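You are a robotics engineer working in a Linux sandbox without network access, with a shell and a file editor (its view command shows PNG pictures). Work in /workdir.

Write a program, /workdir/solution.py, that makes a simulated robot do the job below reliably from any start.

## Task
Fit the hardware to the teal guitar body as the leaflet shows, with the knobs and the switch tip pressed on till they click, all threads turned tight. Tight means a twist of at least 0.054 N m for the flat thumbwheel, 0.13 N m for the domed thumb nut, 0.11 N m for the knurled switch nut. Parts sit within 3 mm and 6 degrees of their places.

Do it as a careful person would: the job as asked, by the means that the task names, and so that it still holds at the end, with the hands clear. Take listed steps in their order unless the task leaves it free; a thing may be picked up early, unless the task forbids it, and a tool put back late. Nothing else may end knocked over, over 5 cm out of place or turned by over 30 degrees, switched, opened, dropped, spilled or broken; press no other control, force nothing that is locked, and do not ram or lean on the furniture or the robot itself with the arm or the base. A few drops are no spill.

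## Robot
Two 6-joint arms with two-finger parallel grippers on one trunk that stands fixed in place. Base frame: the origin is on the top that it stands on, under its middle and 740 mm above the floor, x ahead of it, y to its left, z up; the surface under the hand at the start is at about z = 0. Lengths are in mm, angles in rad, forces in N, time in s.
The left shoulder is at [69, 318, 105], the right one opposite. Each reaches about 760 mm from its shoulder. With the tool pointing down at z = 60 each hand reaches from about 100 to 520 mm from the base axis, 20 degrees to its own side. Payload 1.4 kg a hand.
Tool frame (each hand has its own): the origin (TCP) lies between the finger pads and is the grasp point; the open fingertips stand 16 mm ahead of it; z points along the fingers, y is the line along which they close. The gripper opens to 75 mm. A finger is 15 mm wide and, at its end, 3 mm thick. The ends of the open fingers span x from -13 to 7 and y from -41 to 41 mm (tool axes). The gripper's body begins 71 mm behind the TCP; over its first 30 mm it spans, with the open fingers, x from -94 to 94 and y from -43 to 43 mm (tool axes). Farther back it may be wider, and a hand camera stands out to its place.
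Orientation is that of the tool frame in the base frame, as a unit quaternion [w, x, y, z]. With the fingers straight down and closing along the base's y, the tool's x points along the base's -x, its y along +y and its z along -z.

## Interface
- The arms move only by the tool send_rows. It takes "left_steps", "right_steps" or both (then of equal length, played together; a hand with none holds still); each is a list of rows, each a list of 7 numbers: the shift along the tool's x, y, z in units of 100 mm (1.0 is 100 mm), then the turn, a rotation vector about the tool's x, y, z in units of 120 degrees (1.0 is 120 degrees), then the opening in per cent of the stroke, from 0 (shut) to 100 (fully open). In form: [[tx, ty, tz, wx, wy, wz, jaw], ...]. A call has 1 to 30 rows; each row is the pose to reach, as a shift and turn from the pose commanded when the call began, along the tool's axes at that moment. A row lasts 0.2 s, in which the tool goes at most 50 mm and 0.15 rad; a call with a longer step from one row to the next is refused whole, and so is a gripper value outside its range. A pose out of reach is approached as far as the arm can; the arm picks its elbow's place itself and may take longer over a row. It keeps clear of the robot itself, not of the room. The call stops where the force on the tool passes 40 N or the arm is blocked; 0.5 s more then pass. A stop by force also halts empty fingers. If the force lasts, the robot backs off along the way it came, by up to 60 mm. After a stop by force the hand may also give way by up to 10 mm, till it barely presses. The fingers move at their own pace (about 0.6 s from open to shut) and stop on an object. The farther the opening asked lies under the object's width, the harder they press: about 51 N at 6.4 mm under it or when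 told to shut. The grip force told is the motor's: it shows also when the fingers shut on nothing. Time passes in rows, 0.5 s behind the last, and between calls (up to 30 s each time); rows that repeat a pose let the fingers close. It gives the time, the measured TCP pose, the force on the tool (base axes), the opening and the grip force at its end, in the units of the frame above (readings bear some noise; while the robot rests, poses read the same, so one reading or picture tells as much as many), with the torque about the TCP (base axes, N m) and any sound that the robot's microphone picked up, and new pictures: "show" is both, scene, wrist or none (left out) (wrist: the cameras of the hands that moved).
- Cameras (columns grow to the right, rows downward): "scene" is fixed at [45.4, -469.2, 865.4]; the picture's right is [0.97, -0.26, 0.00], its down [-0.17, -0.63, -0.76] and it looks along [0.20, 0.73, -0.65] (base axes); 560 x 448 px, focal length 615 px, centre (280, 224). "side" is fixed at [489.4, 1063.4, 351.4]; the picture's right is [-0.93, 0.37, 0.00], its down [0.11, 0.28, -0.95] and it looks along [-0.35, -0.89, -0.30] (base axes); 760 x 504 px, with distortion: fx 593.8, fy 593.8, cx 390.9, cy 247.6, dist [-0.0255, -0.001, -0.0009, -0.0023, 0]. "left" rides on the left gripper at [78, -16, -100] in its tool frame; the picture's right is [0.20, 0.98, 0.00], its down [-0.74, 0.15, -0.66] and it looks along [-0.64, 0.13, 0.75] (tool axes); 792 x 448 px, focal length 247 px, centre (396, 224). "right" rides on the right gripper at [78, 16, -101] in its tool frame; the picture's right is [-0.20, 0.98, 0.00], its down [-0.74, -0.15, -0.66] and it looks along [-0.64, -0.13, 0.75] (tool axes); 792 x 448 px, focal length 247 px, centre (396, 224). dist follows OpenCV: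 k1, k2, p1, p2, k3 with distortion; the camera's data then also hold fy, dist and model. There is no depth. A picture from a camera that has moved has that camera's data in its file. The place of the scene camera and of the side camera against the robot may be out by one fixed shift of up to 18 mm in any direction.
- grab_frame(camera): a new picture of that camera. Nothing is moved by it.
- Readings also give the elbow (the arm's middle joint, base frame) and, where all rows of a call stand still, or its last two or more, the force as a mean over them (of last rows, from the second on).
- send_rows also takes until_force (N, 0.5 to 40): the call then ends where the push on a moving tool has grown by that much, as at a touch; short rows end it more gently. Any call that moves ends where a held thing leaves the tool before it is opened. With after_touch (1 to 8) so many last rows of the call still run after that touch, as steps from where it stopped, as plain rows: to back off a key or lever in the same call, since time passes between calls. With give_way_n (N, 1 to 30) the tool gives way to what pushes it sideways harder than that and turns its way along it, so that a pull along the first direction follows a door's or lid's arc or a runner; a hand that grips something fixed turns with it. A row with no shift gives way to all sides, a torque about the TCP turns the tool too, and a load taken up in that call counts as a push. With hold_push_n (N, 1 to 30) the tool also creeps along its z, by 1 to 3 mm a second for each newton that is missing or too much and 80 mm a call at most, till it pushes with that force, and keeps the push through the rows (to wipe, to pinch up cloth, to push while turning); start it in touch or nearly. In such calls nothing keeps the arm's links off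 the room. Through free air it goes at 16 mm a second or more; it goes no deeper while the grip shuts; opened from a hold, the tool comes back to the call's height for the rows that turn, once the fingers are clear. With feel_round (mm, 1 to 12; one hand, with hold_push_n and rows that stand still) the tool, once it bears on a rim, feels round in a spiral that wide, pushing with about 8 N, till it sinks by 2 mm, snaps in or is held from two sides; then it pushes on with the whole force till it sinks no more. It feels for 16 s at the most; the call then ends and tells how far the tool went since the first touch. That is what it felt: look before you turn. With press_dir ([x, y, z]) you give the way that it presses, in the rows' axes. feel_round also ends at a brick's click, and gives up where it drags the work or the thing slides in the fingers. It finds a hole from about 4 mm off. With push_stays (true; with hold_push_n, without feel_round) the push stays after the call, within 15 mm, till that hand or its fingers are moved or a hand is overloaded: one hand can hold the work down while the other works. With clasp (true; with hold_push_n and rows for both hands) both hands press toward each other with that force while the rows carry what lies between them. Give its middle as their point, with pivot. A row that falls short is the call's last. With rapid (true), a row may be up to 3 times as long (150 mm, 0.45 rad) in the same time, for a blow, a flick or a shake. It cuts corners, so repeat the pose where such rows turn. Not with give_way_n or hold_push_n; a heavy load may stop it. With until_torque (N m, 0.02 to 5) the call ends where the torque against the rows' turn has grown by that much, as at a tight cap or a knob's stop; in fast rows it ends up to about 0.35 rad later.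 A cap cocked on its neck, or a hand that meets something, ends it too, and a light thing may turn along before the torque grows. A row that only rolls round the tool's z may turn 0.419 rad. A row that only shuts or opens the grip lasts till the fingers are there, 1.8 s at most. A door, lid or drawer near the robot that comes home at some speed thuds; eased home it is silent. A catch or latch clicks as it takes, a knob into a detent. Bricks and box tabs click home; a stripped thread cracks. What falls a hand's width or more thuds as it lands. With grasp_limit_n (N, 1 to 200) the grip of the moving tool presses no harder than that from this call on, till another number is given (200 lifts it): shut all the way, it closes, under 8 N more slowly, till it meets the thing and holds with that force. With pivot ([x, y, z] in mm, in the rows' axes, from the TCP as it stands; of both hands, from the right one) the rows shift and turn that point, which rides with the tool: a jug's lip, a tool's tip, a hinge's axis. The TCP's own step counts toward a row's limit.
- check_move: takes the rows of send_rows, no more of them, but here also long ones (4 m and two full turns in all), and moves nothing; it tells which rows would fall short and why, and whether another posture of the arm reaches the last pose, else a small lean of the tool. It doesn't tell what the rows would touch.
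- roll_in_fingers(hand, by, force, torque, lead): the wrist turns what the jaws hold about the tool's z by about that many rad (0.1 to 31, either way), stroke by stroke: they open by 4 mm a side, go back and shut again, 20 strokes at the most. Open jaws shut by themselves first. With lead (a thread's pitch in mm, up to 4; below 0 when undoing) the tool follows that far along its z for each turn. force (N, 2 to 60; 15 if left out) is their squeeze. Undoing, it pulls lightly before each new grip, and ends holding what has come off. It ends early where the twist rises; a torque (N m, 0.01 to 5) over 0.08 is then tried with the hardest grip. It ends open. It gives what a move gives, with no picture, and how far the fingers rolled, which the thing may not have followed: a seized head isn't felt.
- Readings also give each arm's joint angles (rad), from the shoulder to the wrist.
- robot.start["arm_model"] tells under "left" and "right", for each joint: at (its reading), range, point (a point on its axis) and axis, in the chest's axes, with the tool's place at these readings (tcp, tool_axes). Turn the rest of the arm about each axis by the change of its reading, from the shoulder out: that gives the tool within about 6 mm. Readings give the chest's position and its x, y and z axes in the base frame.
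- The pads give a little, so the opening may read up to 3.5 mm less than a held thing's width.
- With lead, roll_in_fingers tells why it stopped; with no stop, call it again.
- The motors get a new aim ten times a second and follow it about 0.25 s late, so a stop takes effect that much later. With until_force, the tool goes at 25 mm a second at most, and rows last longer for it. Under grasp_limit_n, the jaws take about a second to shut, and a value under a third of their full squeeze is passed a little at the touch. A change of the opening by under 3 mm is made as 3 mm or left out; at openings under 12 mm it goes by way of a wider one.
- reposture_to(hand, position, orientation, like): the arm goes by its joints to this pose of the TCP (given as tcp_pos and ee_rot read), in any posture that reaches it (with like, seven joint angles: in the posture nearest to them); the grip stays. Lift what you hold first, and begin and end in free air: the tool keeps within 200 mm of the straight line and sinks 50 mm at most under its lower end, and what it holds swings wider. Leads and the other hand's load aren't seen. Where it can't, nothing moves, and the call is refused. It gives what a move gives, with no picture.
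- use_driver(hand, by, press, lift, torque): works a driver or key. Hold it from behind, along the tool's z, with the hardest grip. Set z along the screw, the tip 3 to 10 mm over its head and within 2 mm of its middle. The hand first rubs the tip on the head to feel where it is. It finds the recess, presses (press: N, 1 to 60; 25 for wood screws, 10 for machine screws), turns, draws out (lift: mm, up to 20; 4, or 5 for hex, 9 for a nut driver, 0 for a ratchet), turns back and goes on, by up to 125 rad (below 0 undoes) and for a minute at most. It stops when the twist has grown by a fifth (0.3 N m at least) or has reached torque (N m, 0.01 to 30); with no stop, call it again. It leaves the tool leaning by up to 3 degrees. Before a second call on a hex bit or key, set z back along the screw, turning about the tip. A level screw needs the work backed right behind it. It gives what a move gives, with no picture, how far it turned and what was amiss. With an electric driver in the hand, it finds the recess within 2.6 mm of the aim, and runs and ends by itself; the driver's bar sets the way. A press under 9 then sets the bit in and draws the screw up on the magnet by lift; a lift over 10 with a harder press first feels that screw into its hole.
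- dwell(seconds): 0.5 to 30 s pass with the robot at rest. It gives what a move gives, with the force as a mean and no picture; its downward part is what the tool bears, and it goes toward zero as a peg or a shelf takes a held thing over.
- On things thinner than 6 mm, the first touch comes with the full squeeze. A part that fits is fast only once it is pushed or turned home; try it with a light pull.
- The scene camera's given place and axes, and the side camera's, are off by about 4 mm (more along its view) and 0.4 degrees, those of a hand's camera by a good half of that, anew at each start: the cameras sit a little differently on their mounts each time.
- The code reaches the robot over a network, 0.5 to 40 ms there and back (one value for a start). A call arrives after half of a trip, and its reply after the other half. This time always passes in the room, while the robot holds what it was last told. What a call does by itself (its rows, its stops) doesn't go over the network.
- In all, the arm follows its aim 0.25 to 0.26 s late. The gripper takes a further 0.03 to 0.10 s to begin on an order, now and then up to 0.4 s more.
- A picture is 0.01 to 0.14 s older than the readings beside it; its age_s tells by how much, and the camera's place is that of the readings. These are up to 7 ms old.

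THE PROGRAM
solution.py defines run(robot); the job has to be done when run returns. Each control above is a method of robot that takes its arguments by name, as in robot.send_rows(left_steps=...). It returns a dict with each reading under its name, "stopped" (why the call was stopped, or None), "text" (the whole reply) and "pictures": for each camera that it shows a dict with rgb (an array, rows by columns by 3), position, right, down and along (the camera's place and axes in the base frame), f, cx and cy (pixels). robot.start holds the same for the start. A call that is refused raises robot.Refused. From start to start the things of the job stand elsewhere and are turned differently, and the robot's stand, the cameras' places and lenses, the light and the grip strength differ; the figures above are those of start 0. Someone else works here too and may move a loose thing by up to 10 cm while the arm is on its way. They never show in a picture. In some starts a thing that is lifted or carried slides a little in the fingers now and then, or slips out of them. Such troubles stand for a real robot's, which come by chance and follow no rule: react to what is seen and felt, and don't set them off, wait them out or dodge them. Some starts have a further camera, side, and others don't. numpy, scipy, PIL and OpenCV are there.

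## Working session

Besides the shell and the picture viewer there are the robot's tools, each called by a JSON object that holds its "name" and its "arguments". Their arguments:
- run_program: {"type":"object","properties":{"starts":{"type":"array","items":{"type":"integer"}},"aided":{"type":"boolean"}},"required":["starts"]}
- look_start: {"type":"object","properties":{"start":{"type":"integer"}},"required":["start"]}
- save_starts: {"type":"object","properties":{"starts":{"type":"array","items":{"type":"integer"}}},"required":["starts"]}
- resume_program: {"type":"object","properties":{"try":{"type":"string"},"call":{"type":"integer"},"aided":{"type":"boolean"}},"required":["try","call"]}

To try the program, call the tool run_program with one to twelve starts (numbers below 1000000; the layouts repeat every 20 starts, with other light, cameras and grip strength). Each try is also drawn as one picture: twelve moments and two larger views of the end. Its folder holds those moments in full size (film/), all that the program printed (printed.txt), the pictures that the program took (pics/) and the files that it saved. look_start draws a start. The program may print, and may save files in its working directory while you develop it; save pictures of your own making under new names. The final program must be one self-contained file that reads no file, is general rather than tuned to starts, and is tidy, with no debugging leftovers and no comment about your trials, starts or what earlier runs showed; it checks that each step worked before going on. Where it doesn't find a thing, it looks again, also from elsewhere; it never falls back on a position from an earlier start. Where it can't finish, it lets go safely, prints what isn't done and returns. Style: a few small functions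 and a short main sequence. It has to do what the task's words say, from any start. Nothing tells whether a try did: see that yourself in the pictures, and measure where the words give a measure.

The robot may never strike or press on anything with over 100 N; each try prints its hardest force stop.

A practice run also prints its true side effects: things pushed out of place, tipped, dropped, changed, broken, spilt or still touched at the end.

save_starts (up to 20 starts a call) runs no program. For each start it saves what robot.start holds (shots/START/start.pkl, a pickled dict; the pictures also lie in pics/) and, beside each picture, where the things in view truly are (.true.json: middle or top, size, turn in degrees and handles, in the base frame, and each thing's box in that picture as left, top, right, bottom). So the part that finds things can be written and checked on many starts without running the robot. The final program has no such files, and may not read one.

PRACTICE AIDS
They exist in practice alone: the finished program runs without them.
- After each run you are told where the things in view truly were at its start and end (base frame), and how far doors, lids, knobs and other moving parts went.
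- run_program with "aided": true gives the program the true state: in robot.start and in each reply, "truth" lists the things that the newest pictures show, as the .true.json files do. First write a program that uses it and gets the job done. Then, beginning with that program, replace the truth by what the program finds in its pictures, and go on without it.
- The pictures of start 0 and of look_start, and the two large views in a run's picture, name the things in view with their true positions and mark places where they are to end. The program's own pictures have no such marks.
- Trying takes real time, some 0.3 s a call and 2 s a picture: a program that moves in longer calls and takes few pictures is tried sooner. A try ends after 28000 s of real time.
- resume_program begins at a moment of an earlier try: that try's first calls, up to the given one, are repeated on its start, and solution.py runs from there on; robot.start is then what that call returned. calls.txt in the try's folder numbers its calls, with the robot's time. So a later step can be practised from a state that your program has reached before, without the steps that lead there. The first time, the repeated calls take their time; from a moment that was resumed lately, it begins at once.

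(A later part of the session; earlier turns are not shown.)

```bash
cd /workdir; cat src/40_arm.py
```

```text
# ------------------------------------------------------------------ arms

JOINTS = [0, 1, 3, 4, 5, 6]
STROKE = 75.0
ROW_UNITS = np.r_[[100] * 3, rad([120] * 3)]
TRAVEL_HEIGHT, HOVER = 110.0, 36.0
SWING_RADIUS = 430.0    # within which a hand and its load pass clear of the leaflet
BERTH = 12.0
LEAST_BEND = 0.55       # rad; with a straighter elbow the hand wanders
PARKING = {'left': 40, 'right': 0}
LINK_MASSES = np.array([0, 1.5, 1.0, 0.5, 0.4, 0.8])
# Joint offsets, sag per N m, the hand's seat and the arm's foot, as far as they are likely to be off.
LIKELY_ERRORS = np.r_[rad([2] * 6), rad([0.3] * 6), spread(0.5, 0.5, 0.5, 0.3, 0.3), spread(0.5, 0.5, 0.5, 0.1, 0.1)]


def squared(pose):
    """The pose with exactly square axes."""
    left, _, right = np.linalg.svd(pose[:3, :3])
    return np.block([[left @ right, pose[:3, 3:]], [pose[3]]])


class Arm:
    """One arm. Its poses are true ones: the errors of its readings are allowed for."""

    def __init__(self, robot, side):
        self.robot, self.side, self.reply = robot, side, robot.start
        model, chest = robot.start['arm_model'][side], np.array(robot.start['chest position'])
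        self.zero, self.limits, self.pivots, self.axes = (np.array(model[key], float)[JOINTS]
                                                          for key in ('at', 'range', 'point', 'axis'))
        self.pivots += chest
        self.limits[2, 0] = LEAST_BEND
        self.flange = shift(*model['tcp'] + chest)
        self.flange[:3, :3] = np.transpose(model['tool_axes'])
        self.flange = squared(self.flange) @ inv(TCP)
        picture = robot.start['pictures'][side]
        camera = shift(*picture['position'])
        camera[:3, :3] = np.c_[picture['right'], picture['down'], picture['along']]
        self.mount = inv(self.reading) @ squared(camera)
        self.errors = np.zeros(len(LIKELY_ERRORS))
        self.opening, self.partner, self.clicked = STROKE, None, False
        self.table = 0.0    # the height at which its fingertips meet the bench
        self.load = None    # the part that it holds, in the hand's frame
        self.taken = None   # the pose in which it took that

    joints = property(lambda self: np.array(self.reply[self.side + '_joint angles'])[JOINTS])
    gap = property(lambda self: self.reply[self.side + '_finger_gap'])
    force = property(lambda self: np.array(self.reply[self.side + '_contact_force']))
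    reading = property(lambda self: self.chain(self.joints)[0])
    hand = property(lambda self: self.hand_at(self.joints))
    foot = property(lambda self: self.pivots[0, :2])

    def chain(self, joints):
        """The hand's pose, the joints' axes and points on them, as the robot reckons them."""
        pose, axes, pivots = np.eye(4), [], []
        for angle, axis, pivot in zip(joints - self.zero, self.axes, self.pivots):
            axes.append(pose[:3, :3] @ axis)
            pivots.append(apply(pose, pivot))
            step = twist([0, 0, 0, *axis * angle])
            step[:3, 3] = pivot - step[:3, :3] @ pivot
            pose = pose @ step
        return pose @ self.flange, np.array(axes), np.array(pivots)

    def hand_at(self, joints):
        offsets, sag, seat, foot = self.errors.reshape(4, 6)
        pose, axes, pivots = self.chain(joints)
        centres = (pivots + np.vstack([pivots[1:], apply(pose, [-10, 0, 75])])) / 2
        levers = np.triu(np.ones((6, 6))) * LINK_MASSES
        moments = levers @ centres - levers.sum(1)[:, None] * pivots
        torques = (axes * np.cross(moments, [0, 0, -9.81e-3])).sum(1)
        pose = self.chain(joints + offsets + sag * torques)[0] @ twist(seat)
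        return shift(*self.foot) @ twist(foot) @ shift(*-self.foot) @ pose

    def joints_for(self, goal, margin=0.0):
        """Joint readings that put the hand at a pose, or None if it is out of reach."""
        if norm(goal[:2, 3] - self.foot) > 680:
            return None
        out = bearing(goal[:2, 3] - self.foot)
        roll = (bearing(goal[:3, 0]) - out + 180) % 360 - 180
        joints = np.array([rad(out) * self.axes[0, 2], 0.5, 1.4, 1.2, 1.57, rad(roll) * np.sign(self.axes[5, 2])])
        for _ in range(25):
            pose, (_, axes, pivots) = self.hand_at(joints), self.chain(joints)
            error = np.r_[goal[:3, 3] - pose[:3, 3], 200 * untwist(goal @ inv(pose))[3:]]
            if norm(error) < 0.05:
                inside = (joints > self.limits[:, 0] + margin) & (joints < self.limits[:, 1] - margin)
                return joints if inside.all() else None
            slopes = np.c_[np.cross(axes, pose[:3, 3] - pivots), 200 * axes].T
            step = np.linalg.solve(slopes.T @ slopes + 10 * np.eye(6), slopes.T @ error)
            joints = joints + step / max(1, abs(step).max() / 0.4)
        return None

    def to_robot(self, pose):
        """The way from a pose to the nearest thing of the robot's that stands on the bench."""
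        return min((foot - pose[:2, 3] for foot in (self.foot, self.partner.foot, np.zeros(2))), key=norm)

    def rows(self, start, poses):
        moves = [np.zeros(6)]
        for pose in poses:
            move = untwist(inv(start @ TCP) @ pose @ TCP)
            if norm(move[3:] - moves[-1][3:]) > np.pi:
                move[3:] *= 1 - 2 * np.pi / norm(move[3:])
            moves.append(move)
        return [[*map(float, move / ROW_UNITS), self.opening / STROKE * 100] for move in moves[1:]]

    def play(self, waypoints, step=47, **options):
        """Command straight lines through poses, given as the robot reckons them, in rows no longer than step.
        The arm keeps its present lag."""
        poses = [self.reading]
        for waypoint in waypoints:
            poses += line(poses[-1], waypoint, step, 0.42 if options.get('rapid') else 0.14)
        for first in range(0, len(poses) - 1, 30):
            rows = self.rows(poses[first], poses[first + 1:first + 31])
            try:
                self.reply = self.robot.send_rows(**{self.side + '_steps': rows}, **options)
            except self.robot.Refused as refusal:
                raise Trouble(f'a move was refused: {refusal}')
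            self.clicked |= any(sound in self.reply['text'] for sound in ('snap', 'click'))
            if self.reply['stopped'] and 'until_torque' in options and 'torque' in self.reply['stopped']:
                return
            if self.reply['stopped']:
                raise Trouble(f"the {self.side} hand {self.reply['stopped']}")
            if 'would meet' in self.reply['text'] and norm((self.reading - poses[:first + 31][-1])[:3, 3]) > 12:
                raise Trouble(f'the robot is in the way of its {self.side} hand')

    def solve(self, goal):
        joints = self.joints_for(goal, -0.2)
        if joints is None:
            raise Trouble('a pose is out of reach')
        return joints

    def reckoned(self, goal):
        return self.chain(self.solve(goal))[0]

    def move(self, *goals, step=30, **options):
        """Go through poses in straight lines."""
        self.play([self.reckoned(goal) for goal in goals], step, **options)

    def slant(self, goal):
        """A small turn of every joint that raises the hand 9 mm over a pose, and tilts it as little as that allows."""
        joints = self.solve(goal)
        pose, axes, pivots = self.chain(joints)
        tilts = np.array(list(itertools.product(span(4), repeat=3)))
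        slopes = np.c_[np.cross(axes, pose[:3, 3] - pivots), axes].T
        turns = np.linalg.solve(slopes, np.c_[np.zeros_like(tilts) + [0, 0, 9], rad(tilts)].T).T
        beyond = np.maximum(self.limits[:, 0] - joints - 3 * turns, joints + 3 * turns - self.limits[:, 1]).max(1)
        merit = np.minimum(np.degrees(abs(turns)).min(1), 0.8) - norm(tilts, axis=1) / 20 - 9 * np.maximum(beyond + 0.02, 0)
        return turns[merit.argmax()]

    def steer(self, aim, sight):
        """Come down on a pose from above. Every joint keeps turning one way, so that its friction stays the same,
        and the aim is corrected by sight on the way."""
        slant = self.slant(aim())
        self.swing(self.solve(aim()) + 3 * slant)
        for share, rows in ((2, 2), (1, 4), (0.35, 4), (0, 3)):
            route = np.linspace(self.joints, self.solve(aim()) + share * slant, rows + 1)
            self.play([self.chain(joints)[0] for joints in route[1:]])
            if 0 < share < 2:
                sight()
        log('    off', show(inv(aim()) @ self.hand))

    def berth(self, goal):
        """How far the hand stays from meeting the robot itself if it comes down on a pose: BERTH at most,
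        and minus infinity if it cannot get there."""
        way, stages = self.to_robot(goal) / norm(self.to_robot(goal)), []
        for nearer, height in ((0, HOVER), (0, 6), (0, 0), (BERTH / 3, 0), (BERTH / 1.5, 0), (BERTH, 0)):
            pose = shift(*nearer * way) @ (poised(goal, height) if height else goal)
            stages.append(self.joints_for(pose, 0 if nearer else 0.04))
            if stages[-1] is None:
                return -np.inf
        if not self.partner.load:
            self.partner.park()
        try:
            route = [*np.linspace(self.over(self.hand), self.over(goal), 6), *stages]
            rows = self.rows(self.reading, [self.chain(joints)[0] for joints in route])
            text = self.robot.check_move(**{self.side + '_steps': rows})['text']
        except (Trouble, self.robot.Refused):
            return -np.inf
        short = re.search(r'short: row (\d+)', text)
        if not short or 'the other arm' in text and self.partner.load:
            return BERTH
        return {10: 0, 11: BERTH / 3, 12: BERTH / 1.5}.get(int(short[1]), -np.inf)

    def set_fingers(self, opening):
        self.opening = opening
        self.play([self.reading])

    def get_ready(self, opening):
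        self.rise()
        self.set_fingers(opening)

    def bearing_down(self, force):
        return dict(hold_push_n=force, press_dir=(-(self.hand @ TCP)[2, :3]).tolist())

    def press(self, force, rows):
        """Sink till the hand bears down with a force."""
        self.play([self.reading] * rows, **self.bearing_down(force))

    def swing(self, joints):
        """Go by the joints, without dipping on the way."""
        start, poses = self.joints, [self.reading]
        low, high = self.chain(start)[0], self.chain(joints)[0]
        route = []
        for share in np.linspace(0, 1, 121)[1:]:
            between = start + share * (joints - start)
            pose = self.chain(between)[0]
            dip = low[2, 3] + share * (high[2, 3] - low[2, 3]) - pose[2, 3]
            between[1] -= max(dip, 0) / max(norm(pose[:2, 3] - self.foot), 150)
            route.append(self.chain(between)[0])
        for pose, following in zip(route, route[1:]):
            if len(line(poses[-1], following, 24 if self.load else 45, 0.138)) > 1:
                poses.append(pose)
        self.play(poses[1:] + [high])

    def lift(self, height):
        """Draw the hand back along its fingers."""
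        self.swing(self.aloft(self.hand @ shift(z=height)))

    def rise(self):
        with contextlib.suppress(Trouble):
            if self.hand[2, 3] < HOVER - 10:
                self.lift(HOVER - self.hand[2, 3])
        if self.hand[2, 3] < TRAVEL_HEIGHT - 10:
            self.swing(self.over(self.hand))

    def park(self):
        """Leave the middle of the bench to the other arm."""
        if (PARKING[self.side] - bearing(self.hand[:2, 3] - self.foot)) * np.sign(self.foot[1]) > 10:
            self.cross(self.aloft(shift(*self.foot, TRAVEL_HEIGHT) @ turn(PARKING[self.side]) @ shift(280)))

    def travel(self, joints):
        """Go through free air, with the other arm out of the way."""
        self.partner.park()
        self.cross(joints)

    def cross(self, joints):
        """Rise and swing across the bench, drawn in if it is a long way round."""
        self.rise()
        if abs(joints[0] - self.joints[0]) > 0.15:
            for pose in (self.hand, self.hand_at(joints)):
                out = pose[:2, 3] - self.foot
                if norm(out) > SWING_RADIUS + 35:
                    self.swing(self.aloft(shift(*out * (SWING_RADIUS / norm(out) - 1)) @ pose))
        self.swing(joints)

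    def over(self, goal):
        """Joints for travelling over a pose, or beside it if it is close to the arm's foot."""
        out = goal[:2, 3] - self.foot
        return self.aloft(shift(*out * max(0, 200 / norm(out) - 1), TRAVEL_HEIGHT - goal[2, 3]) @ goal)

    def go_over(self, goal):
        self.travel(self.over(goal))

    def aloft(self, goal):
        """Joints that hold the hand at a pose, leaning and rolling as much as that takes."""
        for pose, lean in itertools.product((goal, upright(goal)), [*range(0, 60, 4), *range(-4, -30, -4)]):
            joints = self.joints_for(pointed(pose, goal[:2, 3] - self.foot, lean), np.r_[[0.04] * 5, -2])
            if joints is not None:
                return np.clip(joints, self.limits[:, 0] + 0.04, self.limits[:, 1] - 0.04)
        raise Trouble('a pose is out of reach')

    def look(self):
        return View(self.robot.grab_frame(camera=self.side)['pictures'][self.side], self)
```

```bash
cd /workdir; cat src/30_vision.py src/50_body.py src/60_parts.py
```

```text
# ------------------------------------------------------------------ fitting shapes to pictures

def teal(colour):
    return (colour[..., 1] - colour[..., 0]) / (colour[..., 1] + colour[..., 0] + 20)


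def sample(image, pixels):
    grid = np.asarray(pixels, np.float32).reshape(-1, np.shape(pixels)[-2], 2)
    values = cv2.remap(image, grid, None, cv2.INTER_LINEAR, borderMode=cv2.BORDER_REPLICATE)
    return values.reshape(np.shape(pixels)[:-1] + image.shape[2:])


def tones(colour):
    """Brightness, warmth (red to blue) and greenness of colours, as logarithms."""
    mix = np.float32([[0.3, 0.5, 0.2], [1, 0, -1], [-0.5, 1, -0.5]])
    return np.log(colour + np.float32(12)) @ mix.T


def grain(image, faint):
    """The direction of the edges in an image, as complex numbers of twice its angle and a size up to 1."""
    down, across = (cv2.Sobel(image, cv2.CV_32F, *order, scale=1 / 8).reshape(*image.shape[:2], -1)
                    for order in ((0, 1), (1, 0)))
    return ((across + 1j * down) ** 2).sum(2) / ((across ** 2 + down ** 2).sum(2) + faint ** 2)


def colour_grain(image):
    return grain(tones(image) * np.float32([1, 1.5, 1.5]), 0.025)


@dataclass
class Fit:
    pose: np.ndarray        # in the camera's frame
    weight: np.ndarray      # what the edges tell about a twist of that pose
    edges: int              # points of the outline that lie on an edge
    support: float          # their share of the visible outline


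class View:
    """A picture of a hand camera, with the pose of the camera."""

    def __init__(self, picture, arm):
        self.image = cv2.GaussianBlur(picture['rgb'].astype(np.float32), (0, 0), 0.6)
        self.focal, self.centre = picture['f'], np.array([picture['cx'], picture['cy']]) - 0.5
        self.joints, self.gap, self.camera = arm.joints, arm.gap, arm.hand @ arm.mount
        self.hidden = np.zeros(self.image.shape[:2], np.uint8)
        self.hidden[300:, 170:620] = 1
        self.hide(fingers(self.gap), inv(arm.mount))

    def grain(self):
        lines = colour_grain(self.image)
        return np.dstack([lines.real, lines.imag])

    def bench_tones(self):
        colours = tones(self.image[:200:4, ::4]).reshape(-1, 3)
        wooden = (colours[:, 1] > 0.1) & (colours[:, 2] < 0.1)
        return np.median(colours[wooden] if wooden.any() else colours, axis=0)

    def project(self, pose, points):
        points = apply(pose, points)
        return points[..., :2] / np.maximum(points[..., 2:], 5) * self.focal + self.centre

    def hull(self, pose, points):
        return cv2.convexHull(np.round(self.project(pose, points)).astype(np.int32))

    def hide(self, shape, pose):
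        for solid in shape:
            cv2.fillConvexPoly(self.hidden, self.hull(pose, solid), 1)
            cv2.polylines(self.hidden, [self.hull(pose, solid)], True, 1, 5)

    def shows(self, pixels):
        inside = ((pixels > 3) & (pixels < np.array(self.hidden.shape[::-1]) - 4)).all(-1)
        column, row = np.moveaxis(np.where(inside[..., None], pixels + 0.5, 0).astype(int), -1, 0)
        return inside & (self.hidden[row, column] == 0)

    def rim(self, pose):
        """Points at which the sight passes over the body's far edge, and their outward normals in the picture."""
        sides = np.roll(BODY_OUTLINE, -1, 0) - BODY_OUTLINE
        k, share = np.array([(k, at / length) for k, length in enumerate(norm(sides, axis=1))
                             for at in np.arange(1.5, length, 3)]).T
        along = np.c_[sides, 0 * sides[:, 0]][k.astype(int)]
        centres = np.c_[BODY_OUTLINE[k.astype(int)], 0 * k - BODY_ROUNDING - 0.25] + share[:, None] * along
        outward = np.cross(along, inv(pose)[:3, 3] - centres)
        outward /= norm(outward, axis=1)[:, None]
        points, normals = centres + BODY_ROUNDING * outward, outward @ pose[:2, :3].T
        far = (outward[:, 2] > 0.05) & (apply(pose, points)[:, 2] > 30)
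        return np.c_[points, normals / norm(normals, axis=1)[:, None], 0 * k][far]

    def outline(self, shape, pose, screens=(), of_body=False):
        """Visible points on a shape's outlines, and their outward normals in the picture."""
        heights = np.full(self.hidden.shape, -1e3, np.float32)
        for solid in sorted([*shape, *screens], key=lambda points: points[:, 2].max()):
            if np.ptp(solid[:, 2]) > 0 and apply(pose, solid)[:, 2].min() > 10:
                cv2.fillConvexPoly(heights, self.hull(pose, solid), solid[:, 2].max())
        found = [self.rim(pose) if of_body else np.zeros((0, 6))]
        for solid in shape:
            if apply(pose, solid)[:, 2].min() > 10:
                pixels = self.project(pose, solid)
                start = cv2.convexHull(pixels.astype(np.float32), returnPoints=False).ravel()
                end = np.roll(start, -1)
                side = pixels[end] - pixels[start]
                length = norm(side, axis=1) + 1e-9
                along = np.arange(1, min(length.sum(), 3000), 2.0)
                k = np.searchsorted(np.cumsum(length), along)
                share = 1 - (np.cumsum(length)[k] - along) / length[k]
                points = solid[start[k]] + share[:, None] * (solid[end[k]] - solid[start[k]])
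                normals = side[k, ::-1] * [1, -1] / length[k, None]
                found.append(np.c_[points, normals, np.full(len(k), solid[:, 2].max())])
        points, normals, top = np.split(np.vstack(found), [3, 5], axis=1)
        pixels = self.project(pose, points)
        seen = np.flatnonzero(self.shows(pixels))
        outer, inner = (heights[tuple(np.round(pixels[seen] + step * normals[seen]).astype(int).T[::-1])]
                        for step in (2.5, -1.5))
        seen = seen[(outer < points[seen, 2] + 0.5) & (inner < top[seen, 0] + 0.1)]
        return points[seen], normals[seen]

    def edges(self, pixels, normals, reach, on_teal):
        """How far along each normal the likeliest edge lies, and how strong it is."""
        steps = np.arange(-reach - 3, reach + 3.1, 0.5)
        line, across = pixels[:, None] + steps[:, None] * normals[:, None], normals[:, None, ::-1] * [1, -1]
        colours = sum(sample(self.image, line + side * across) for side in (-1, 0, 1)) / 3
        slope = norm(colours[:, 6:-4] - colours[:, 4:-6], axis=2)
        inner, outer, steps = colours[:, 1:-9], colours[:, 9:-1], steps[5:-5]
        strength = slope / np.sqrt(20 + (inner + outer).mean(2) / 2)
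        inner, outer = teal(inner[on_teal]), teal(outer[on_teal])
        strength[on_teal] *= np.clip([(outer - inner) / 0.15, outer / 0.1 + 0.5, (0.12 - inner) / 0.1], 0, 1).prod(0)
        peaks = (slope[:, 1:-1] >= slope[:, 2:]) & (slope[:, 1:-1] > slope[:, :-2])
        strength = strength[:, 1:-1] * peaks * np.exp(-(steps[1:-1] / reach) ** 2)
        row, best = np.arange(len(pixels)), strength.argmax(1)
        left, middle, right = (slope[row, best + k] for k in range(3))
        return steps[best + 1] + 0.25 * (left - right) / np.minimum(left - 2 * middle + right, -1e-6), strength[row, best]

    def fit(self, shape, guess, doubt, reaches=(4, 3, 2, 2), screens=(), of_body=False, start=None):
        """Move a shape from a guessed pose, no further than doubt suggests, onto the picture's edges."""
        pose = guess if start is None else start
        for reach in reaches:
            points, normals = self.outline(shape, pose, screens, of_body)
            if len(points) < 6:
                return Fit(pose, np.zeros((6, 6)), 0, 0.0)
            pixels = self.project(pose, points)
            offset, strength = self.edges(pixels, normals, reach, of_body & (points[:, 2] >= 0))
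            goal, trust = (pixels * normals).sum(1) + offset, np.clip(strength / 0.6 - 0.5, 0, 1)
            for _ in range(3):
                seen = apply(pose, points)
                error = goal - (self.project(pose, points) * normals).sum(1)
                pull = np.c_[normals, -(normals * seen[:, :2]).sum(1) / seen[:, 2]] * self.focal / seen[:, 2:]
                pull = pull @ pose[:3, :3]
                slopes = np.c_[pull, np.cross(points, pull)]
                weights = trust / (1 + (4 * error / reach) ** 2) / (reach / 2) ** 2
                weight = slopes.T @ (slopes * weights[:, None])
                away = untwist(inv(guess) @ pose) / doubt ** 2
                pose = pose @ twist(np.linalg.solve(weight + np.diag(doubt ** -2), slopes.T @ (weights * error) - away))
        hits = trust * (abs(error) < 0.9)
        return Fit(pose, weight, int(hits.sum()), hits.mean())

    def agreement(self, shape, pose, screens=()):
        """How well the picture's edges run along each point of a shape's outlines, from -1 to 1."""
        points, normals = self.outline(shape, pose, screens)
        if len(points) < 4:
            return np.zeros(1)
        pixels, expected = self.project(pose, points), (normals @ [1, -1j]) ** 2
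        return np.max([(sample(self.grain, pixels + side * normals) @ [1, 1j] * expected).real for side in (-0.5, 0.5)], 0)

    def snap(self, kind, pose, xs, ys):
        """A part's pose, shifted within its own plane to where its outlines best match the picture."""
        points, normals = self.outline(kind.shape, pose)
        if len(points) < 4:
            return pose
        shifts = np.array(list(itertools.product(xs, ys, [0])))
        pixels = self.project(pose, points + shifts[:, None])
        match = (sample(self.grain, pixels) @ [1, 1j] * (normals @ [1, -1j]) ** 2).real * self.shows(pixels)
        return pose @ shift(*shifts[match.mean(1).argmax()])

    def likeness(self, kind, pose):
        """How much a part at a pose looks like the picture, up to 1."""
        whole = self.agreement(kind.shape, pose).mean()
        return min(whole, self.agreement(kind.marks, pose, kind.solids).mean() + 0.25) if kind.marks else whole

    def from_above(self, plane, xs, ys):
        """The picture, redrawn on a grid in a plane; and where that is seen."""
        grid = np.stack(np.broadcast_arrays(xs[:, None], ys[None], 0), -1)
        pixels = self.project(inv(self.camera) @ plane, grid)
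        return sample(self.image, pixels), self.shows(pixels)


# ------------------------------------------------------------------ the body, and calibration by it

def spot_body(view):
    """A rough pose of the body, from the shape of its teal top."""
    xs, ys = np.arange(0, 760, 2.0), np.arange(-560, 560, 2.0)
    colour, seen = view.from_above(shift(z=BODY_HEIGHT), xs, ys)
    top = (np.clip(teal(colour) / 0.1, -1, 1) * seen).astype(np.float32)
    best = (-1, None)
    for yaw in range(-42, 43, 6):
        outlines = [np.round(outline[:, :2] @ turn(yaw)[1::-1, :2].T / 2 + 145).astype(np.int32)
                    for outline in (BODY_OUTLINE, *CAVITIES)]
        inside = cv2.fillPoly(np.zeros((291, 291), np.uint8), outlines, 1)
        bands = cv2.dilate(inside, np.ones((15, 15))) - cv2.erode(inside, np.ones((15, 15)))
        match = cv2.filter2D(top, -1, np.float32(bands * (2.0 * inside - 1) / bands.sum()))
        i, j = np.unravel_index(match.argmax(), match.shape)
        best = max(best, (match[i, j], shift(xs[i], ys[j], BODY_HEIGHT) @ turn(yaw)), key=lambda pair: pair[0])
    return best[1]


def fit_body(view, rough, screens=()):
    guess, doubt = inv(view.camera) @ rough, spread(15, 15, 15, 5, 5)
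    first = view.fit(CAVITIES, guess, doubt, (12, 9, 7, 5, 4), [*PEGS, *screens], True)
    return view.fit(CAVITIES + PEGS, guess, doubt, (4, 3, 3, 2, 2), screens, True, first.pose)


def seat_camera(arm, views):
    """Find where the camera sits on the hand, from the fingers in its pictures."""
    mounts, guess, doubt = [], inv(arm.mount), spread(3, 3, 3, 0.01, 0.01)
    for view in views:
        masked, view.hidden = view.hidden, np.zeros_like(view.hidden)
        view.hidden[270:] = 1
        fits = [view.fit(fingers(view.gap), guess, doubt, (8, 6, 4, 3, 2, 2), start=guess @ shift(x, y))
                for x in span(3, 3) for y in span(6, 3)]
        mounts.append(inv(max(fits, key=lambda fit: fit.edges).pose)[:3, 3])
        view.hidden = masked
    arm.mount[:3, 3] = np.median(mounts, axis=0)


def calibrate(arms, sights, body):
    """Find the arms' errors and the body's pose, from (arm, view, fit) of the body."""
    def unpack(values):
        for arm, errors in zip(arms, values[4:].reshape(len(arms), -1)):
            arm.errors = errors * LIKELY_ERRORS
        return shift(values[0], values[1], BODY_HEIGHT + values[2]) @ turn(values[3])

    def misfits(values):
        placed = unpack(values)
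        return np.array([scale @ untwist(inv(fit.pose) @ inv(arm.hand_at(view.joints) @ arm.mount) @ placed)
                         for (arm, view, fit), scale in zip(sights, scales)])

    play = np.diag(spread(0.7, 0.7, 0.7, 0.2, 0.2) ** 2)
    scales = [inv(np.linalg.cholesky(play + inv(fit.weight + 1e-6 * np.eye(6)))) for _, _, fit in sights]
    values = np.r_[body[:2, 3], 0, bearing(body[:3, 0]), np.zeros(len(arms) * len(LIKELY_ERRORS))]
    prior = np.r_[0, 0, 1, 0, np.ones(len(values) - 4)]
    for tolerance in (1000, 30, 8, 4):
        misfit = misfits(values)
        slopes = np.array([(misfits(values + step) - misfit).ravel() * 100 for step in np.eye(len(values)) / 100])
        weights = np.repeat(1 / (1 + (norm(misfit, axis=1) / tolerance) ** 2), 6)
        values -= np.linalg.solve(slopes * weights @ slopes.T + np.diag(prior), slopes * weights @ misfit.ravel() + prior * values)
    return unpack(values)


def look_from(arm, radius, out, roll, stoop=0):
    """A view from a place given by its distance and direction from the arm's foot; stooping, it looks down more steeply."""
    place = shift(*arm.foot, TRAVEL_HEIGHT + 10 - stoop) @ turn(out) @ shift(radius)
    arm.travel(arm.aloft(place @ turn(roll) @ leant(-stoop)))
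    return arm.look()


def sight_body(view):
    fit = fit_body(view, spot_body(view))
    return fit if fit.support > 0.6 and fit.edges > 200 else None


def find_body(arms):
    """Look for the body with one hand after the other, and return its rough pose."""
    for out, arm in itertools.product((-40, -10, -65), arms):
        view = look_from(arm, 270, out * np.sign(arm.foot[1]), 0)
        fit = sight_body(view)
        if fit:
            return view.camera @ fit.pose
    raise Trouble('the teal body was not found')


def study_body(arms, body):
    """Look at the body from several sides with each hand, and calibrate the arms by it."""
    sights = []
    for arm in arms:
        middle, views = apply(body, [-10, -10, 0])[:2] - arm.foot, []
        for roll, back in ((-95, 30), (-50, 40), (0, 130), (0, 20), (50, 40), (95, 30)):
            place = middle - apply(turn(bearing(middle) + roll), [back, 0, 0])[:2]
            views.append(look_from(arm, min(norm(place), 460), bearing(place), roll))
        seat_camera(arm, views)
        fits = [(arm, view, sight_body(view)) for view in views]
        sights += [sight for sight in fits if sight[2]]
    return calibrate(arms, sights, body)


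# ------------------------------------------------------------------ finding loose parts

CELL = 1.25


@functools.lru_cache(None)
def stencil(kind, yaw):
    """The grain of a part's face."""
    half = int(np.hypot(*kind.size[:2]) / 2 / CELL) + 4
    image = np.zeros((4 * (2 * half + 1),) * 2, np.float32)
    for k, outline in enumerate(kind.face):
        corners = (apply(turn(yaw), outline)[:, 1::-1] / CELL + half) * 4 + 1.5
        cv2.fillConvexPoly(image, np.round(corners * 16).astype(np.int32), 0 if k else 1, shift=4)
    lines = grain(cv2.resize(cv2.GaussianBlur(image, (0, 0), 1.5), None, fx=0.25, fy=0.25, interpolation=cv2.INTER_AREA), 0.3)
    return lines / abs(lines).sum()


def likely_places(view, kind, area, reach):
    """Poses within reach of a level frame's origin at which a kind's face matches the view best."""
    xs, ys = (span(half, CELL) for half in reach)
    colour, seen = view.from_above(area @ shift(z=kind.face[0][0, 2]), xs, ys)
    lines = colour_grain(colour) * cv2.erode(seen.astype(np.uint8), np.ones((3, 3)))
    yaws = [0] if kind.round else range(0, 180, 4)
    size = [cv2.getOptimalDFTSize(n) for n in lines.shape]
    spectrum, matches = fft.fft2(lines.astype(np.complex64), size), []
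    for yaw in yaws:
        half = len(stencil(kind, yaw)) // 2
        match = fft.ifft2(spectrum * fft.fft2(stencil(kind, yaw).astype(np.complex64), size).conj()).real
        matches.append(np.roll(match, (half, half), (0, 1))[:len(xs), :len(ys)])
    best, which = np.max(matches, axis=0), np.argmax(matches, axis=0)
    peaks = np.argwhere((best == cv2.dilate(best, np.ones((9, 9)))) & (best > 0.4))
    peaks = sorted(peaks, key=lambda peak: -best[tuple(peak)])[:20 if kind.small else 5]
    return [area @ shift(xs[i], ys[j]) @ turn(yaws[which[i, j]] + flip)
            for i, j in peaks for flip in ((0, 180) if 0 < kind.tipped < 180 else (0,))]


@dataclass(eq=False)
class Part:
    kind: Kind
    pose: np.ndarray
    score: float = 1.0

    place = property(lambda self: self.pose[:2, 3])
    top = property(lambda self: self.pose[2, 3] + self.kind.size[2])

    @property
    def merit(self):
        """Its score, less a doubt if nothing but its outline tells that it has fallen over."""
        return self.score - (0.15 if self.kind.tipped and not self.kind.marks else 0)

    def distance(self, points):
        """How far points lie from it, as seen from above."""
        local = abs(apply(inv(self.pose), points)[..., :2])
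        half = np.array(self.kind.size[:2]) / 2
        return norm(local, axis=-1) - half[0] if self.kind.round else norm(np.maximum(local - half, 0), axis=-1)


def has_finish(view, kind, pose):
    """Whether a thing has a part's colour, and bare bench round it."""
    height = kind.size[2] if kind.tipped else kind.face[0][0, 2]
    rim = kind.footprint(4)
    rim[:, 2] = np.where(rim[:, :2] @ inv(pose)[:2, 3] < 0, height, 0)
    face = kind.face[0] * [*(1 - 3.6 / np.ptp(kind.face[0], axis=0)[:2]), 1]
    rim, face = (view.project(pose, np.vstack([loop, (loop + np.roll(loop, 1, 0)) / 2])) for loop in (rim, face))
    if view.shows(face).mean() < 0.7 or view.shows(rim).mean() < 0.3:
        return False
    rim, face = (tones(sample(view.image, pixels[view.shows(pixels)])) for pixels in (rim, face))
    contrast = np.median(face, 0) - np.median(rim, 0)
    wooden = (abs(rim - view.bench_tones) < [0.8, 0.3, 0.09]).all(1).mean()
    return wooden > 0.6 and (contrast > kind.finish[0]).all() and (contrast < kind.finish[1]).all()


def match(view, kind, rough):
    """The part that fits a view best, near a rough pose."""
    pose = view.fit(kind.shape, inv(view.camera) @ rough, spread(2, 2, 0.7, 0.2, 2), (3, 2, 2)).pose
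    return Part(kind, view.camera @ pose, view.likeness(kind, pose))


def matches(view, kind, area, reach):
    """Things in an area that have the outlines of a kind of part."""
    return [match(view, kind, rough) for rough in likely_places(view, kind, area, reach)]


def seen_in_all(views, part):
    """A part, scored by all the views that show its place."""
    scores = [match(view, part.kind, part.pose).score for view in views
              if view.shows(view.project(inv(view.camera) @ part.pose, part.kind.volume())).mean() > 0.8]
    return Part(part.kind, upright(part.pose), sum(scores) / max(len(scores), 1.5))


def parts_in(view, kinds, least_score):
    """The parts that a view shows standing on the bench."""
    ahead = min(150, view.camera[2, 3] * np.tan(rad(tilt(view.camera))) - 50)
    area = shift(*view.camera[:2, 3]) @ turn(bearing(view.camera[:3, 2])) @ shift(ahead)
    return [part for kind in kinds for part in matches(view, kind, area, (160, 280))
            if part.score > least_score and has_finish(view, kind, inv(view.camera) @ part.pose)]


def sift(sightings):
    """One part for each thing that was seen, the likeliest first. Big parts rule out small ones in their place."""
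    def evidence(part):
        return part.merit + norm([other.merit for other in sightings
                                  if other.kind is part.kind and norm(other.place - part.place) < 12], 8)

    parts = []
    for part in sorted(sightings, key=lambda part: -evidence(part) - 0.2 * np.log(np.prod(part.kind.size))):
        if all(other.distance(part.pose[:3, 3]) > 8 and part.distance(other.pose[:3, 3]) > 8 for other in parts):
            parts.append(part)
    return sorted(parts, key=lambda part: -evidence(part))
```

```bash
cd /workdir; cat src/70_fetch.py
```

```text
# ------------------------------------------------------------------ fetching parts

# Where the left hand looks for parts from: distance and direction from the arm's foot, roll and stoop.
STATIONS = [(300, 0, -90), (250, -15, -90), (200, -30, -110), (270, -50, -45), (200, -60, -45), (175, -50, 0, 20),
            (200, -45, 0), (380, -25, 0), (250, -15, 45), (175, 0, 0, 20), (230, 5, 45), (200, 30, 110), (320, 45, 60),
            (350, 30, 45), (400, 15, 0), (200, 45, -45), (175, 50, 0, 20)]


@dataclass
class Bench:
    """What is known of the workplace."""
    arms: list
    body: np.ndarray
    leaflet: np.ndarray                          # the left end of its foot; it leans back along x
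    loose: list = field(default_factory=list)    # parts that lie about
    fitted: list = field(default_factory=list)   # parts in their places, in the body's frame
    ground: list = field(default_factory=list)   # points that are known to be on the bench
    missed: list = field(default_factory=list)   # poses from which a hand did not get a part

    def body_outline(self):
        return apply(self.body, np.pad(BODY_OUTLINE, ((0, 0), (0, 1))))[:, :2]

    def from_body(self, points):
        """How far points lie from the body, as seen from above."""
        flat = apply(inv(self.body), points).reshape(-1, 3)
        return np.reshape([-cv2.pointPolygonTest(BODY_OUTLINE, (x, y), True) - BODY_ROUNDING for x, y, _ in flat],
                          np.shape(points)[:-1])

    def from_leaflet(self, points):
        x, y, z = apply(inv(self.leaflet), points).T
        return np.maximum(0.58 * z - x, y)

    def room(self, hand, opening, but=None):
        """The least distance between a hand and the things round it."""
        points = apply(hand, hand_points(opening))
        pegs = [Part(TIP, shift(*at, 10)) for at in [SWITCH, *POSTS, *STUDS]] + [Part(TIP, shift(*at, -4)) for at in POTS]
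        things = [part for part in self.loose if part is not but]
        things += [Part(part.kind, self.body @ part.pose) for part in self.fitted + pegs]
        gaps = [self.from_leaflet(points)]
        if hand[2, 3] < BODY_HEIGHT - 10:
            gaps.append(np.maximum(self.from_body(points), points[:, 2] - BODY_HEIGHT))
        return np.min(gaps + [np.maximum(part.distance(points), points[:, 2] - part.top) for part in things])

    def note(self, sightings):
        """Add parts that were seen to the known ones."""
        self.loose = sift([part for part in sightings if self.from_leaflet(part.pose[:3, 3]) > 15
                           and self.from_body(part.pose[:3, 3]) > 0] + self.loose)
        self.ground += [part.place for part in self.loose if part.score > 0.85]
        for part in self.loose:
            part.pose = upright(part.pose)


def survey(bench, kinds, round_number):
    """Look over the bench for parts; every round looks from other places."""
    arm, sightings = bench.arms[0], []
    arm.get_ready(STROKE)
    for radius, out, *turns in STATIONS:
        with contextlib.suppress(Trouble):
            view = look_from(arm, radius + 12 * np.sin(2 * round_number), out + 9 * np.sin(round_number), *turns)
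            sightings += parts_in(view, kinds, min(0.62, 0.67 - 0.05 * round_number))
    bench.loose = [part for part in bench.loose if part.kind not in kinds]
    bench.note(sightings)


def find(bench, kind):
    for round_number in range(1, 5):
        for part in bench.loose:
            if part.kind in rests_of(kind):
                return part
        if round_number < 4:
            survey(bench, rests_of(kind), round_number)
    raise Lost(f'the {kind.name} was not found')


def strays(bench, views, kind, area):
    """Parts of a kind that some views show in an area, on the bench or on the body, however they lie."""
    known = [Part(part.kind, bench.body @ part.pose) for part in bench.fitted] + bench.loose
    for view, rest, on_body in itertools.product(views, rests_of(kind), (False, True)):
        for part in matches(view, rest, shift(*area[:2, 3], BODY_HEIGHT) if on_body else area, (130, 130)):
            if (part.score > 0.6 and (bench.from_body(part.pose[:3, 3]) < 0) == on_body
                    and all(other.distance(part.pose[:3, 3]) > 0 for other in known)
                    and (on_body or has_finish(view, rest, inv(view.camera) @ part.pose))):
                yield seen_in_all(views, part)


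def look_round(bench, arm, kind):
    """Look from several sides for a part that has gone astray near a hand."""
    area, views = shift(*arm.hand[:2, 3], arm.table), []
    arm.get_ready(STROKE)
    for ahead, roll in ((0, 0), (-20, 80), (60, 0), (-20, -80), (-60, 0)):
        with contextlib.suppress(Trouble):
            joints = arm.over(area @ turn(bearing(area[:2, 3] - arm.foot) + roll) @ shift(ahead))
            if bench.from_leaflet(apply(arm.hand_at(joints), hand_points(STROKE))).min() > 15:
                arm.travel(joints)
                views.append(arm.look())
    found = sorted((part for part in strays(bench, views, kind, area) if part.score > 0.5), key=lambda part: -part.merit)
    log('    dropped', [(part.kind.tipped, *part.pose[:3, 3].round().tolist(), round(float(part.score), 2)) for part in found[:12]])
    bench.loose[:0] = found[:1]


def opening_for(kind):
    return kind.size[1] + 14


def grips(bench, arm, part, leans):
    """Poses of a hand round a part, with a fingertip level with its foot, each with its awkwardness.
    The hand is tipped back and aside by one of some pairs of angles."""
    kind, outward, opening = part.kind, part.place - arm.foot, opening_for(part.kind)
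    places = (0, -25, 25) if kind.size[0] > 3 * kind.size[1] else (0,)
    for roll, along, (back, aside) in itertools.product(range(0, 360, 15 if kind.round else 180), places, leans):
        sideways = abs(np.sin(rad(aside)))
        hand = part.pose @ shift(along, 0, sideways * opening / 2) @ turn(roll) @ turn(aside, (1, 0, 0)) @ leant(back)
        away = abs((bearing(hand[:3, 0]) - bearing(outward) + 180) % 360 - 180)
        if away < 118 and norm(outward) < 680 and sideways * (kind.size[1] + 7) < kind.size[2] - 2:
            crowding = np.exp(-bench.room(hand, opening, part) / 2.5)
            misses = sum(norm(untwist(inv(miss) @ hand) / spread(15, 15, 15, 8, 20)) < 1 for miss in bench.missed)
            yield 60 * sideways + 50 * crowding + 12 * misses + abs(along) / 2 + away / 60, hand


def good_grip(bench, arm, part, lean):
    """The best pose of a hand, tipped back by lean, for taking a part; or None.
    A small part that has fallen over is taken aslant, so that the hand can swing it upright."""
    if part.kind.tipped:
        lean = 36 if part.kind.small else 0
    choices = sorted(grips(bench, arm, part, [(lean, 0)]), key=lambda choice: choice[0])
    return next((hand for cost, hand in choices if cost < 18 and arm.berth(hand) == BERTH), None)


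def any_grip(bench, part):
    """An arm that gets at a part, with its fingers pointing outward or in under the robot; and the pose of its hand."""
    choices = []
    for arm in bench.arms:
        arm.get_ready(opening_for(part.kind))
        way = arm.to_robot(part.pose) if norm(part.place - arm.foot) < 400 else part.place - arm.foot
        choices += [(cost + tilt(hand), arm, hand) for cost, hand in
                    grips(bench, arm, part, itertools.product(span(36, 6), span(24, 6))) if hand[:2, 2] @ way <= 0]
    least, best = 130, None
    for cost, arm, hand in sorted(choices, key=lambda choice: choice[0]):
        if cost < least:
            cost += 4 * (BERTH - arm.berth(hand))
        if cost < least:
            least, best = cost, (arm, hand)
    if best is None:
        bench.loose.remove(part)
        raise Trouble(f'the {part.kind.name} is out of reach')
    return best


def see_standing(view, part, reach):
    """Bring up to date where a part stands, given its height."""
    kind = part.kind
    rough = view.snap(kind, inv(view.camera) @ part.pose, span(reach), span(reach))
    fit = view.fit(kind.shape, rough, spread(1, 1, 0.01, 0.01, 0.01 if kind.round else 2), (3, 2, 2))
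    log('    part', show(view.camera @ fit.pose), 'like %.2f' % view.likeness(kind, fit.pose))
    if view.likeness(kind, fit.pose) < 0.4:
        raise Trouble(f'the {kind.name} is no longer where it was')
    part.pose = upright(view.camera @ fit.pose)


def spot_again(view, part):
    """Look for a part where it was last seen."""
    kind, height = part.kind, part.pose[2, 3]
    nudged = view.camera @ view.snap(kind, inv(view.camera) @ part.pose, span(12, 1), span(12, 1))
    near = [seen for seen in [match(view, kind, nudged), *matches(view, kind, shift(*part.pose[:3, 3]), (75, 75))]
            if norm(seen.place - part.place) < max(20, kind.size[0] / 3) and seen.score > 0.5]
    if not near:
        raise Trouble(f'the {kind.name} is no longer where it was')
    best = max(near, key=lambda seen: seen.score).pose
    turned = 0 if kind.round else (bearing(best[:3, 0]) - bearing(part.pose[:3, 0]) + 90) % 180 - 90
    log('    spot', show(best), 'score %.2f moved' % max(seen.score for seen in near), best[:2, 3] - part.place, turned)
    part.pose = shift(*best[:2, 3], height) @ turn(bearing(part.pose[:3, 0]) + turned)


def lowest_tip(arm):
    return apply(arm.hand, [(x, y * arm.gap / 2, 0) for x in (-6, 6) for y in (-1, 1)])[:, 2].min()


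def land_round(arm, part, grip):
    """Set the open fingertips down on both sides of a part, on what it stands on."""
    kind, level = part.kind, part.pose[2, 3]
    arm.move(*[poised(part.pose @ grip, max(HOVER, kind.size[2] + 10))] * 3, step=20)
    view = arm.look()
    spot_again(view, part)
    sightline = part.pose[:3, 3] - view.camera[:3, 3]
    for _ in range(4):
        for height, step in ((kind.size[2] + 12, 10), (max(kind.size[2] + 2, 12), 8), (6, 6)):
            arm.move(poised(part.pose @ grip, height), step=step)
        arm.press(3, 5)
        if lowest_tip(arm) > level + 5:
            arm.press(3, 5)
        landed = lowest_tip(arm) < level + 7
        if landed:
            part.pose[:3, 3] += sightline * (lowest_tip(arm) - part.pose[2, 3]) / sightline[2]
        see_standing(arm.look(), part, 6)
        off = (inv(part.pose @ grip) @ arm.hand)[:2, 3]
        log('    landed', landed, off)
        if landed and norm(off) < (3.5 if kind.round else 5):
            return
        arm.lift(kind.size[2] + 14)
    raise Trouble(f'the fingers do not get round the {kind.name}')


def close_on(arm, part, grip, height):
    """Shut the fingers on a part, at a height over its foot; returns how it should lie in the hand."""
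    kind, on_bench = part.kind, part.pose[2, 3] < BODY_HEIGHT / 2
    if on_bench:
        part.pose[2, 3] = arm.table
    land_round(arm, part, grip)
    if on_bench:
        arm.table = (arm.table + part.pose[2, 3]) / 2
    raised = shift(z=height) @ arm.hand
    for _ in range(3):
        if raised[2, 3] - arm.hand[2, 3] > 1.2:
            arm.move(raised, step=5)
    held = inv(arm.hand) @ part.pose
    arm.set_fingers(0)
    least = 3 if kind.tipped else kind.size[1] - 3.7
    if not least < arm.gap < kind.size[1] + 2 + abs(held[1, 2]) * kind.size[2]:
        raise Trouble(f'the fingers missed the {kind.name}')
    if height:
        arm.press(3, 3)
        held[2, 3] = (inv(arm.hand) @ part.pose)[2, 3] - 0.6
    held = turn(np.degrees(np.arcsin(held[1, 2])), (1, 0, 0)) @ held
    askew = bearing(held[:3, 0]) if kind.round else (bearing(held[:3, 0]) + 90) % 180 - 90
    return shift(y=-held[1, 3]) @ held @ turn(-askew)


def take(bench, arm, part, hand, height=0):
    """Pick a part up."""
    arm.go_over(hand)
    bench.loose.remove(part)
    try:
        arm.load = Part(part.kind, close_on(arm, part, inv(part.pose) @ hand, height))
    except Trouble:
        bench.missed.append(hand)
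        arm.set_fingers(opening_for(part.kind))
        look_round(bench, arm, part.kind)
        raise
    arm.taken = arm.hand
    arm.lift(HOVER)


def see_load(arm, view, tolerance=1.2):
    """How a part lies in the hand. It may have shifted along the pads, but by no more than a tolerance."""
    load = arm.load
    rough = view.snap(load.kind, inv(arm.mount) @ load.pose, span(4), [0])
    fit = view.fit(load.kind.shape, rough, spread(1, 0.25, 0.01, 0.01, 0.01 if load.kind.round else 0.4), (3, 2, 2))
    log('    held', load.pose[:3, 3], show(arm.mount @ fit.pose), 'like %.2f sup %.2f' % (view.likeness(load.kind, fit.pose), fit.support))
    pose = arm.mount @ fit.pose
    if view.likeness(load.kind, fit.pose) < 0.3 or norm(pose[:3, 3] - load.pose[:3, 3]) > tolerance:
        raise Trouble(f'the {load.kind.name} slid in the fingers')
    return pose


def let_go(arm, opening):
    arm.load = None
    arm.set_fingers(opening)
    arm.lift(30)


def free_spots(bench, kind, arms):
    """Poses on the bench with room for a part, in easy reach of some arms; the best first."""
    ground = cv2.convexHull(np.float32([*bench.ground, *bench.body_outline(), bench.arms[0].foot, (0, 0)]))
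    poses = np.array([shift(x, y) @ turn(yaw) for x in range(110, 420, 20) for y in range(-140, 600, 20)
                      if np.hypot(x, y) > 135 and all(200 < norm(arm.foot - [x, y]) < 425 for arm in arms)
                      and cv2.pointPolygonTest(ground, (x, y), True) > kind.size[0] / 2 + 10
                      for yaw in range(0, 360, 30)])
    sole = kind.footprint()[::3]
    soles = np.array([apply(pose, np.vstack([sole * [x, y, 1] for x in (1, 0.5, 0) for y in (1, 0)])) for pose in poses])
    free = np.min([bench.from_body(soles[:, :len(sole)]).min(1), *(part.distance(soles).min(1) for part in bench.loose)], axis=0)
    farthest = np.max([norm(poses[:, :2, 3] - arm.foot, axis=1) for arm in arms], axis=0)
    return poses[[k for k in np.argsort(farthest / 20 - np.minimum(free, 35)) if free[k] > 12]]


def resting_pose(bench, giver, taker, lean):
    """The pose of a hand for standing its load on a free spot, from which an arm can take it well; or else for
    putting it back. A part that had fallen over is stood on an edge, so that it drops on to its next side."""
    kind, held = giver.load.kind, giver.load.pose
    stances = [pose for pose in kind.on_edge() if kind.tipped and apply(pose @ inv(held), GRIPPER)[:, 2].min() > 2]
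    for stance, pose in itertools.product([*stances, shift()], free_spots(bench, kind, (giver, taker))):
        hand = pose @ stance @ inv(held)
        if (bench.room(hand, opening_for(kind)) > 10 and giver.berth(hand) == BERTH
                and good_grip(bench, taker, Part(kind, pose), lean) is not None):
            return shift(z=giver.table) @ hand
    return giver.taken


def hand_over(bench, giver, taker, lean=0):
    """Set a held part down for an arm to take."""
    kind, hand = giver.load.kind, resting_pose(bench, giver, taker, lean)
    giver.go_over(hand)
    giver.move(poised(hand, HOVER), shift(z=10) @ hand)
    giver.press(3, 6)
    bench.loose.insert(0, Part(kind, upright(giver.hand @ giver.load.pose)))
    log('    set down', show(giver.hand @ giver.load.pose))
    let_go(giver, kind.size[1] + 9)
    if kind.tipped:
        look_round(bench, giver, bench.loose.pop(0).kind)


def fetch(bench, arm, kind, lean):
    """Get an upright part into a hand that is tipped back by lean, by way of a better spot if need be."""
    for _ in range(4):
        part = find(bench, kind)
        arm.get_ready(opening_for(part.kind))
        giver, hand = arm, good_grip(bench, arm, part, lean)
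        if hand is None:
            giver, hand = any_grip(bench, part)
            take(bench, giver, part, hand)
        else:
            take(bench, arm, part, hand, part.kind.grip)
            if not part.kind.tipped:
                arm.load.pose = see_load(arm, arm.look(), 2.2)
                return
        hand_over(bench, giver, arm, lean)
    raise Trouble(f'the {kind.name} is not ready to be taken')
```

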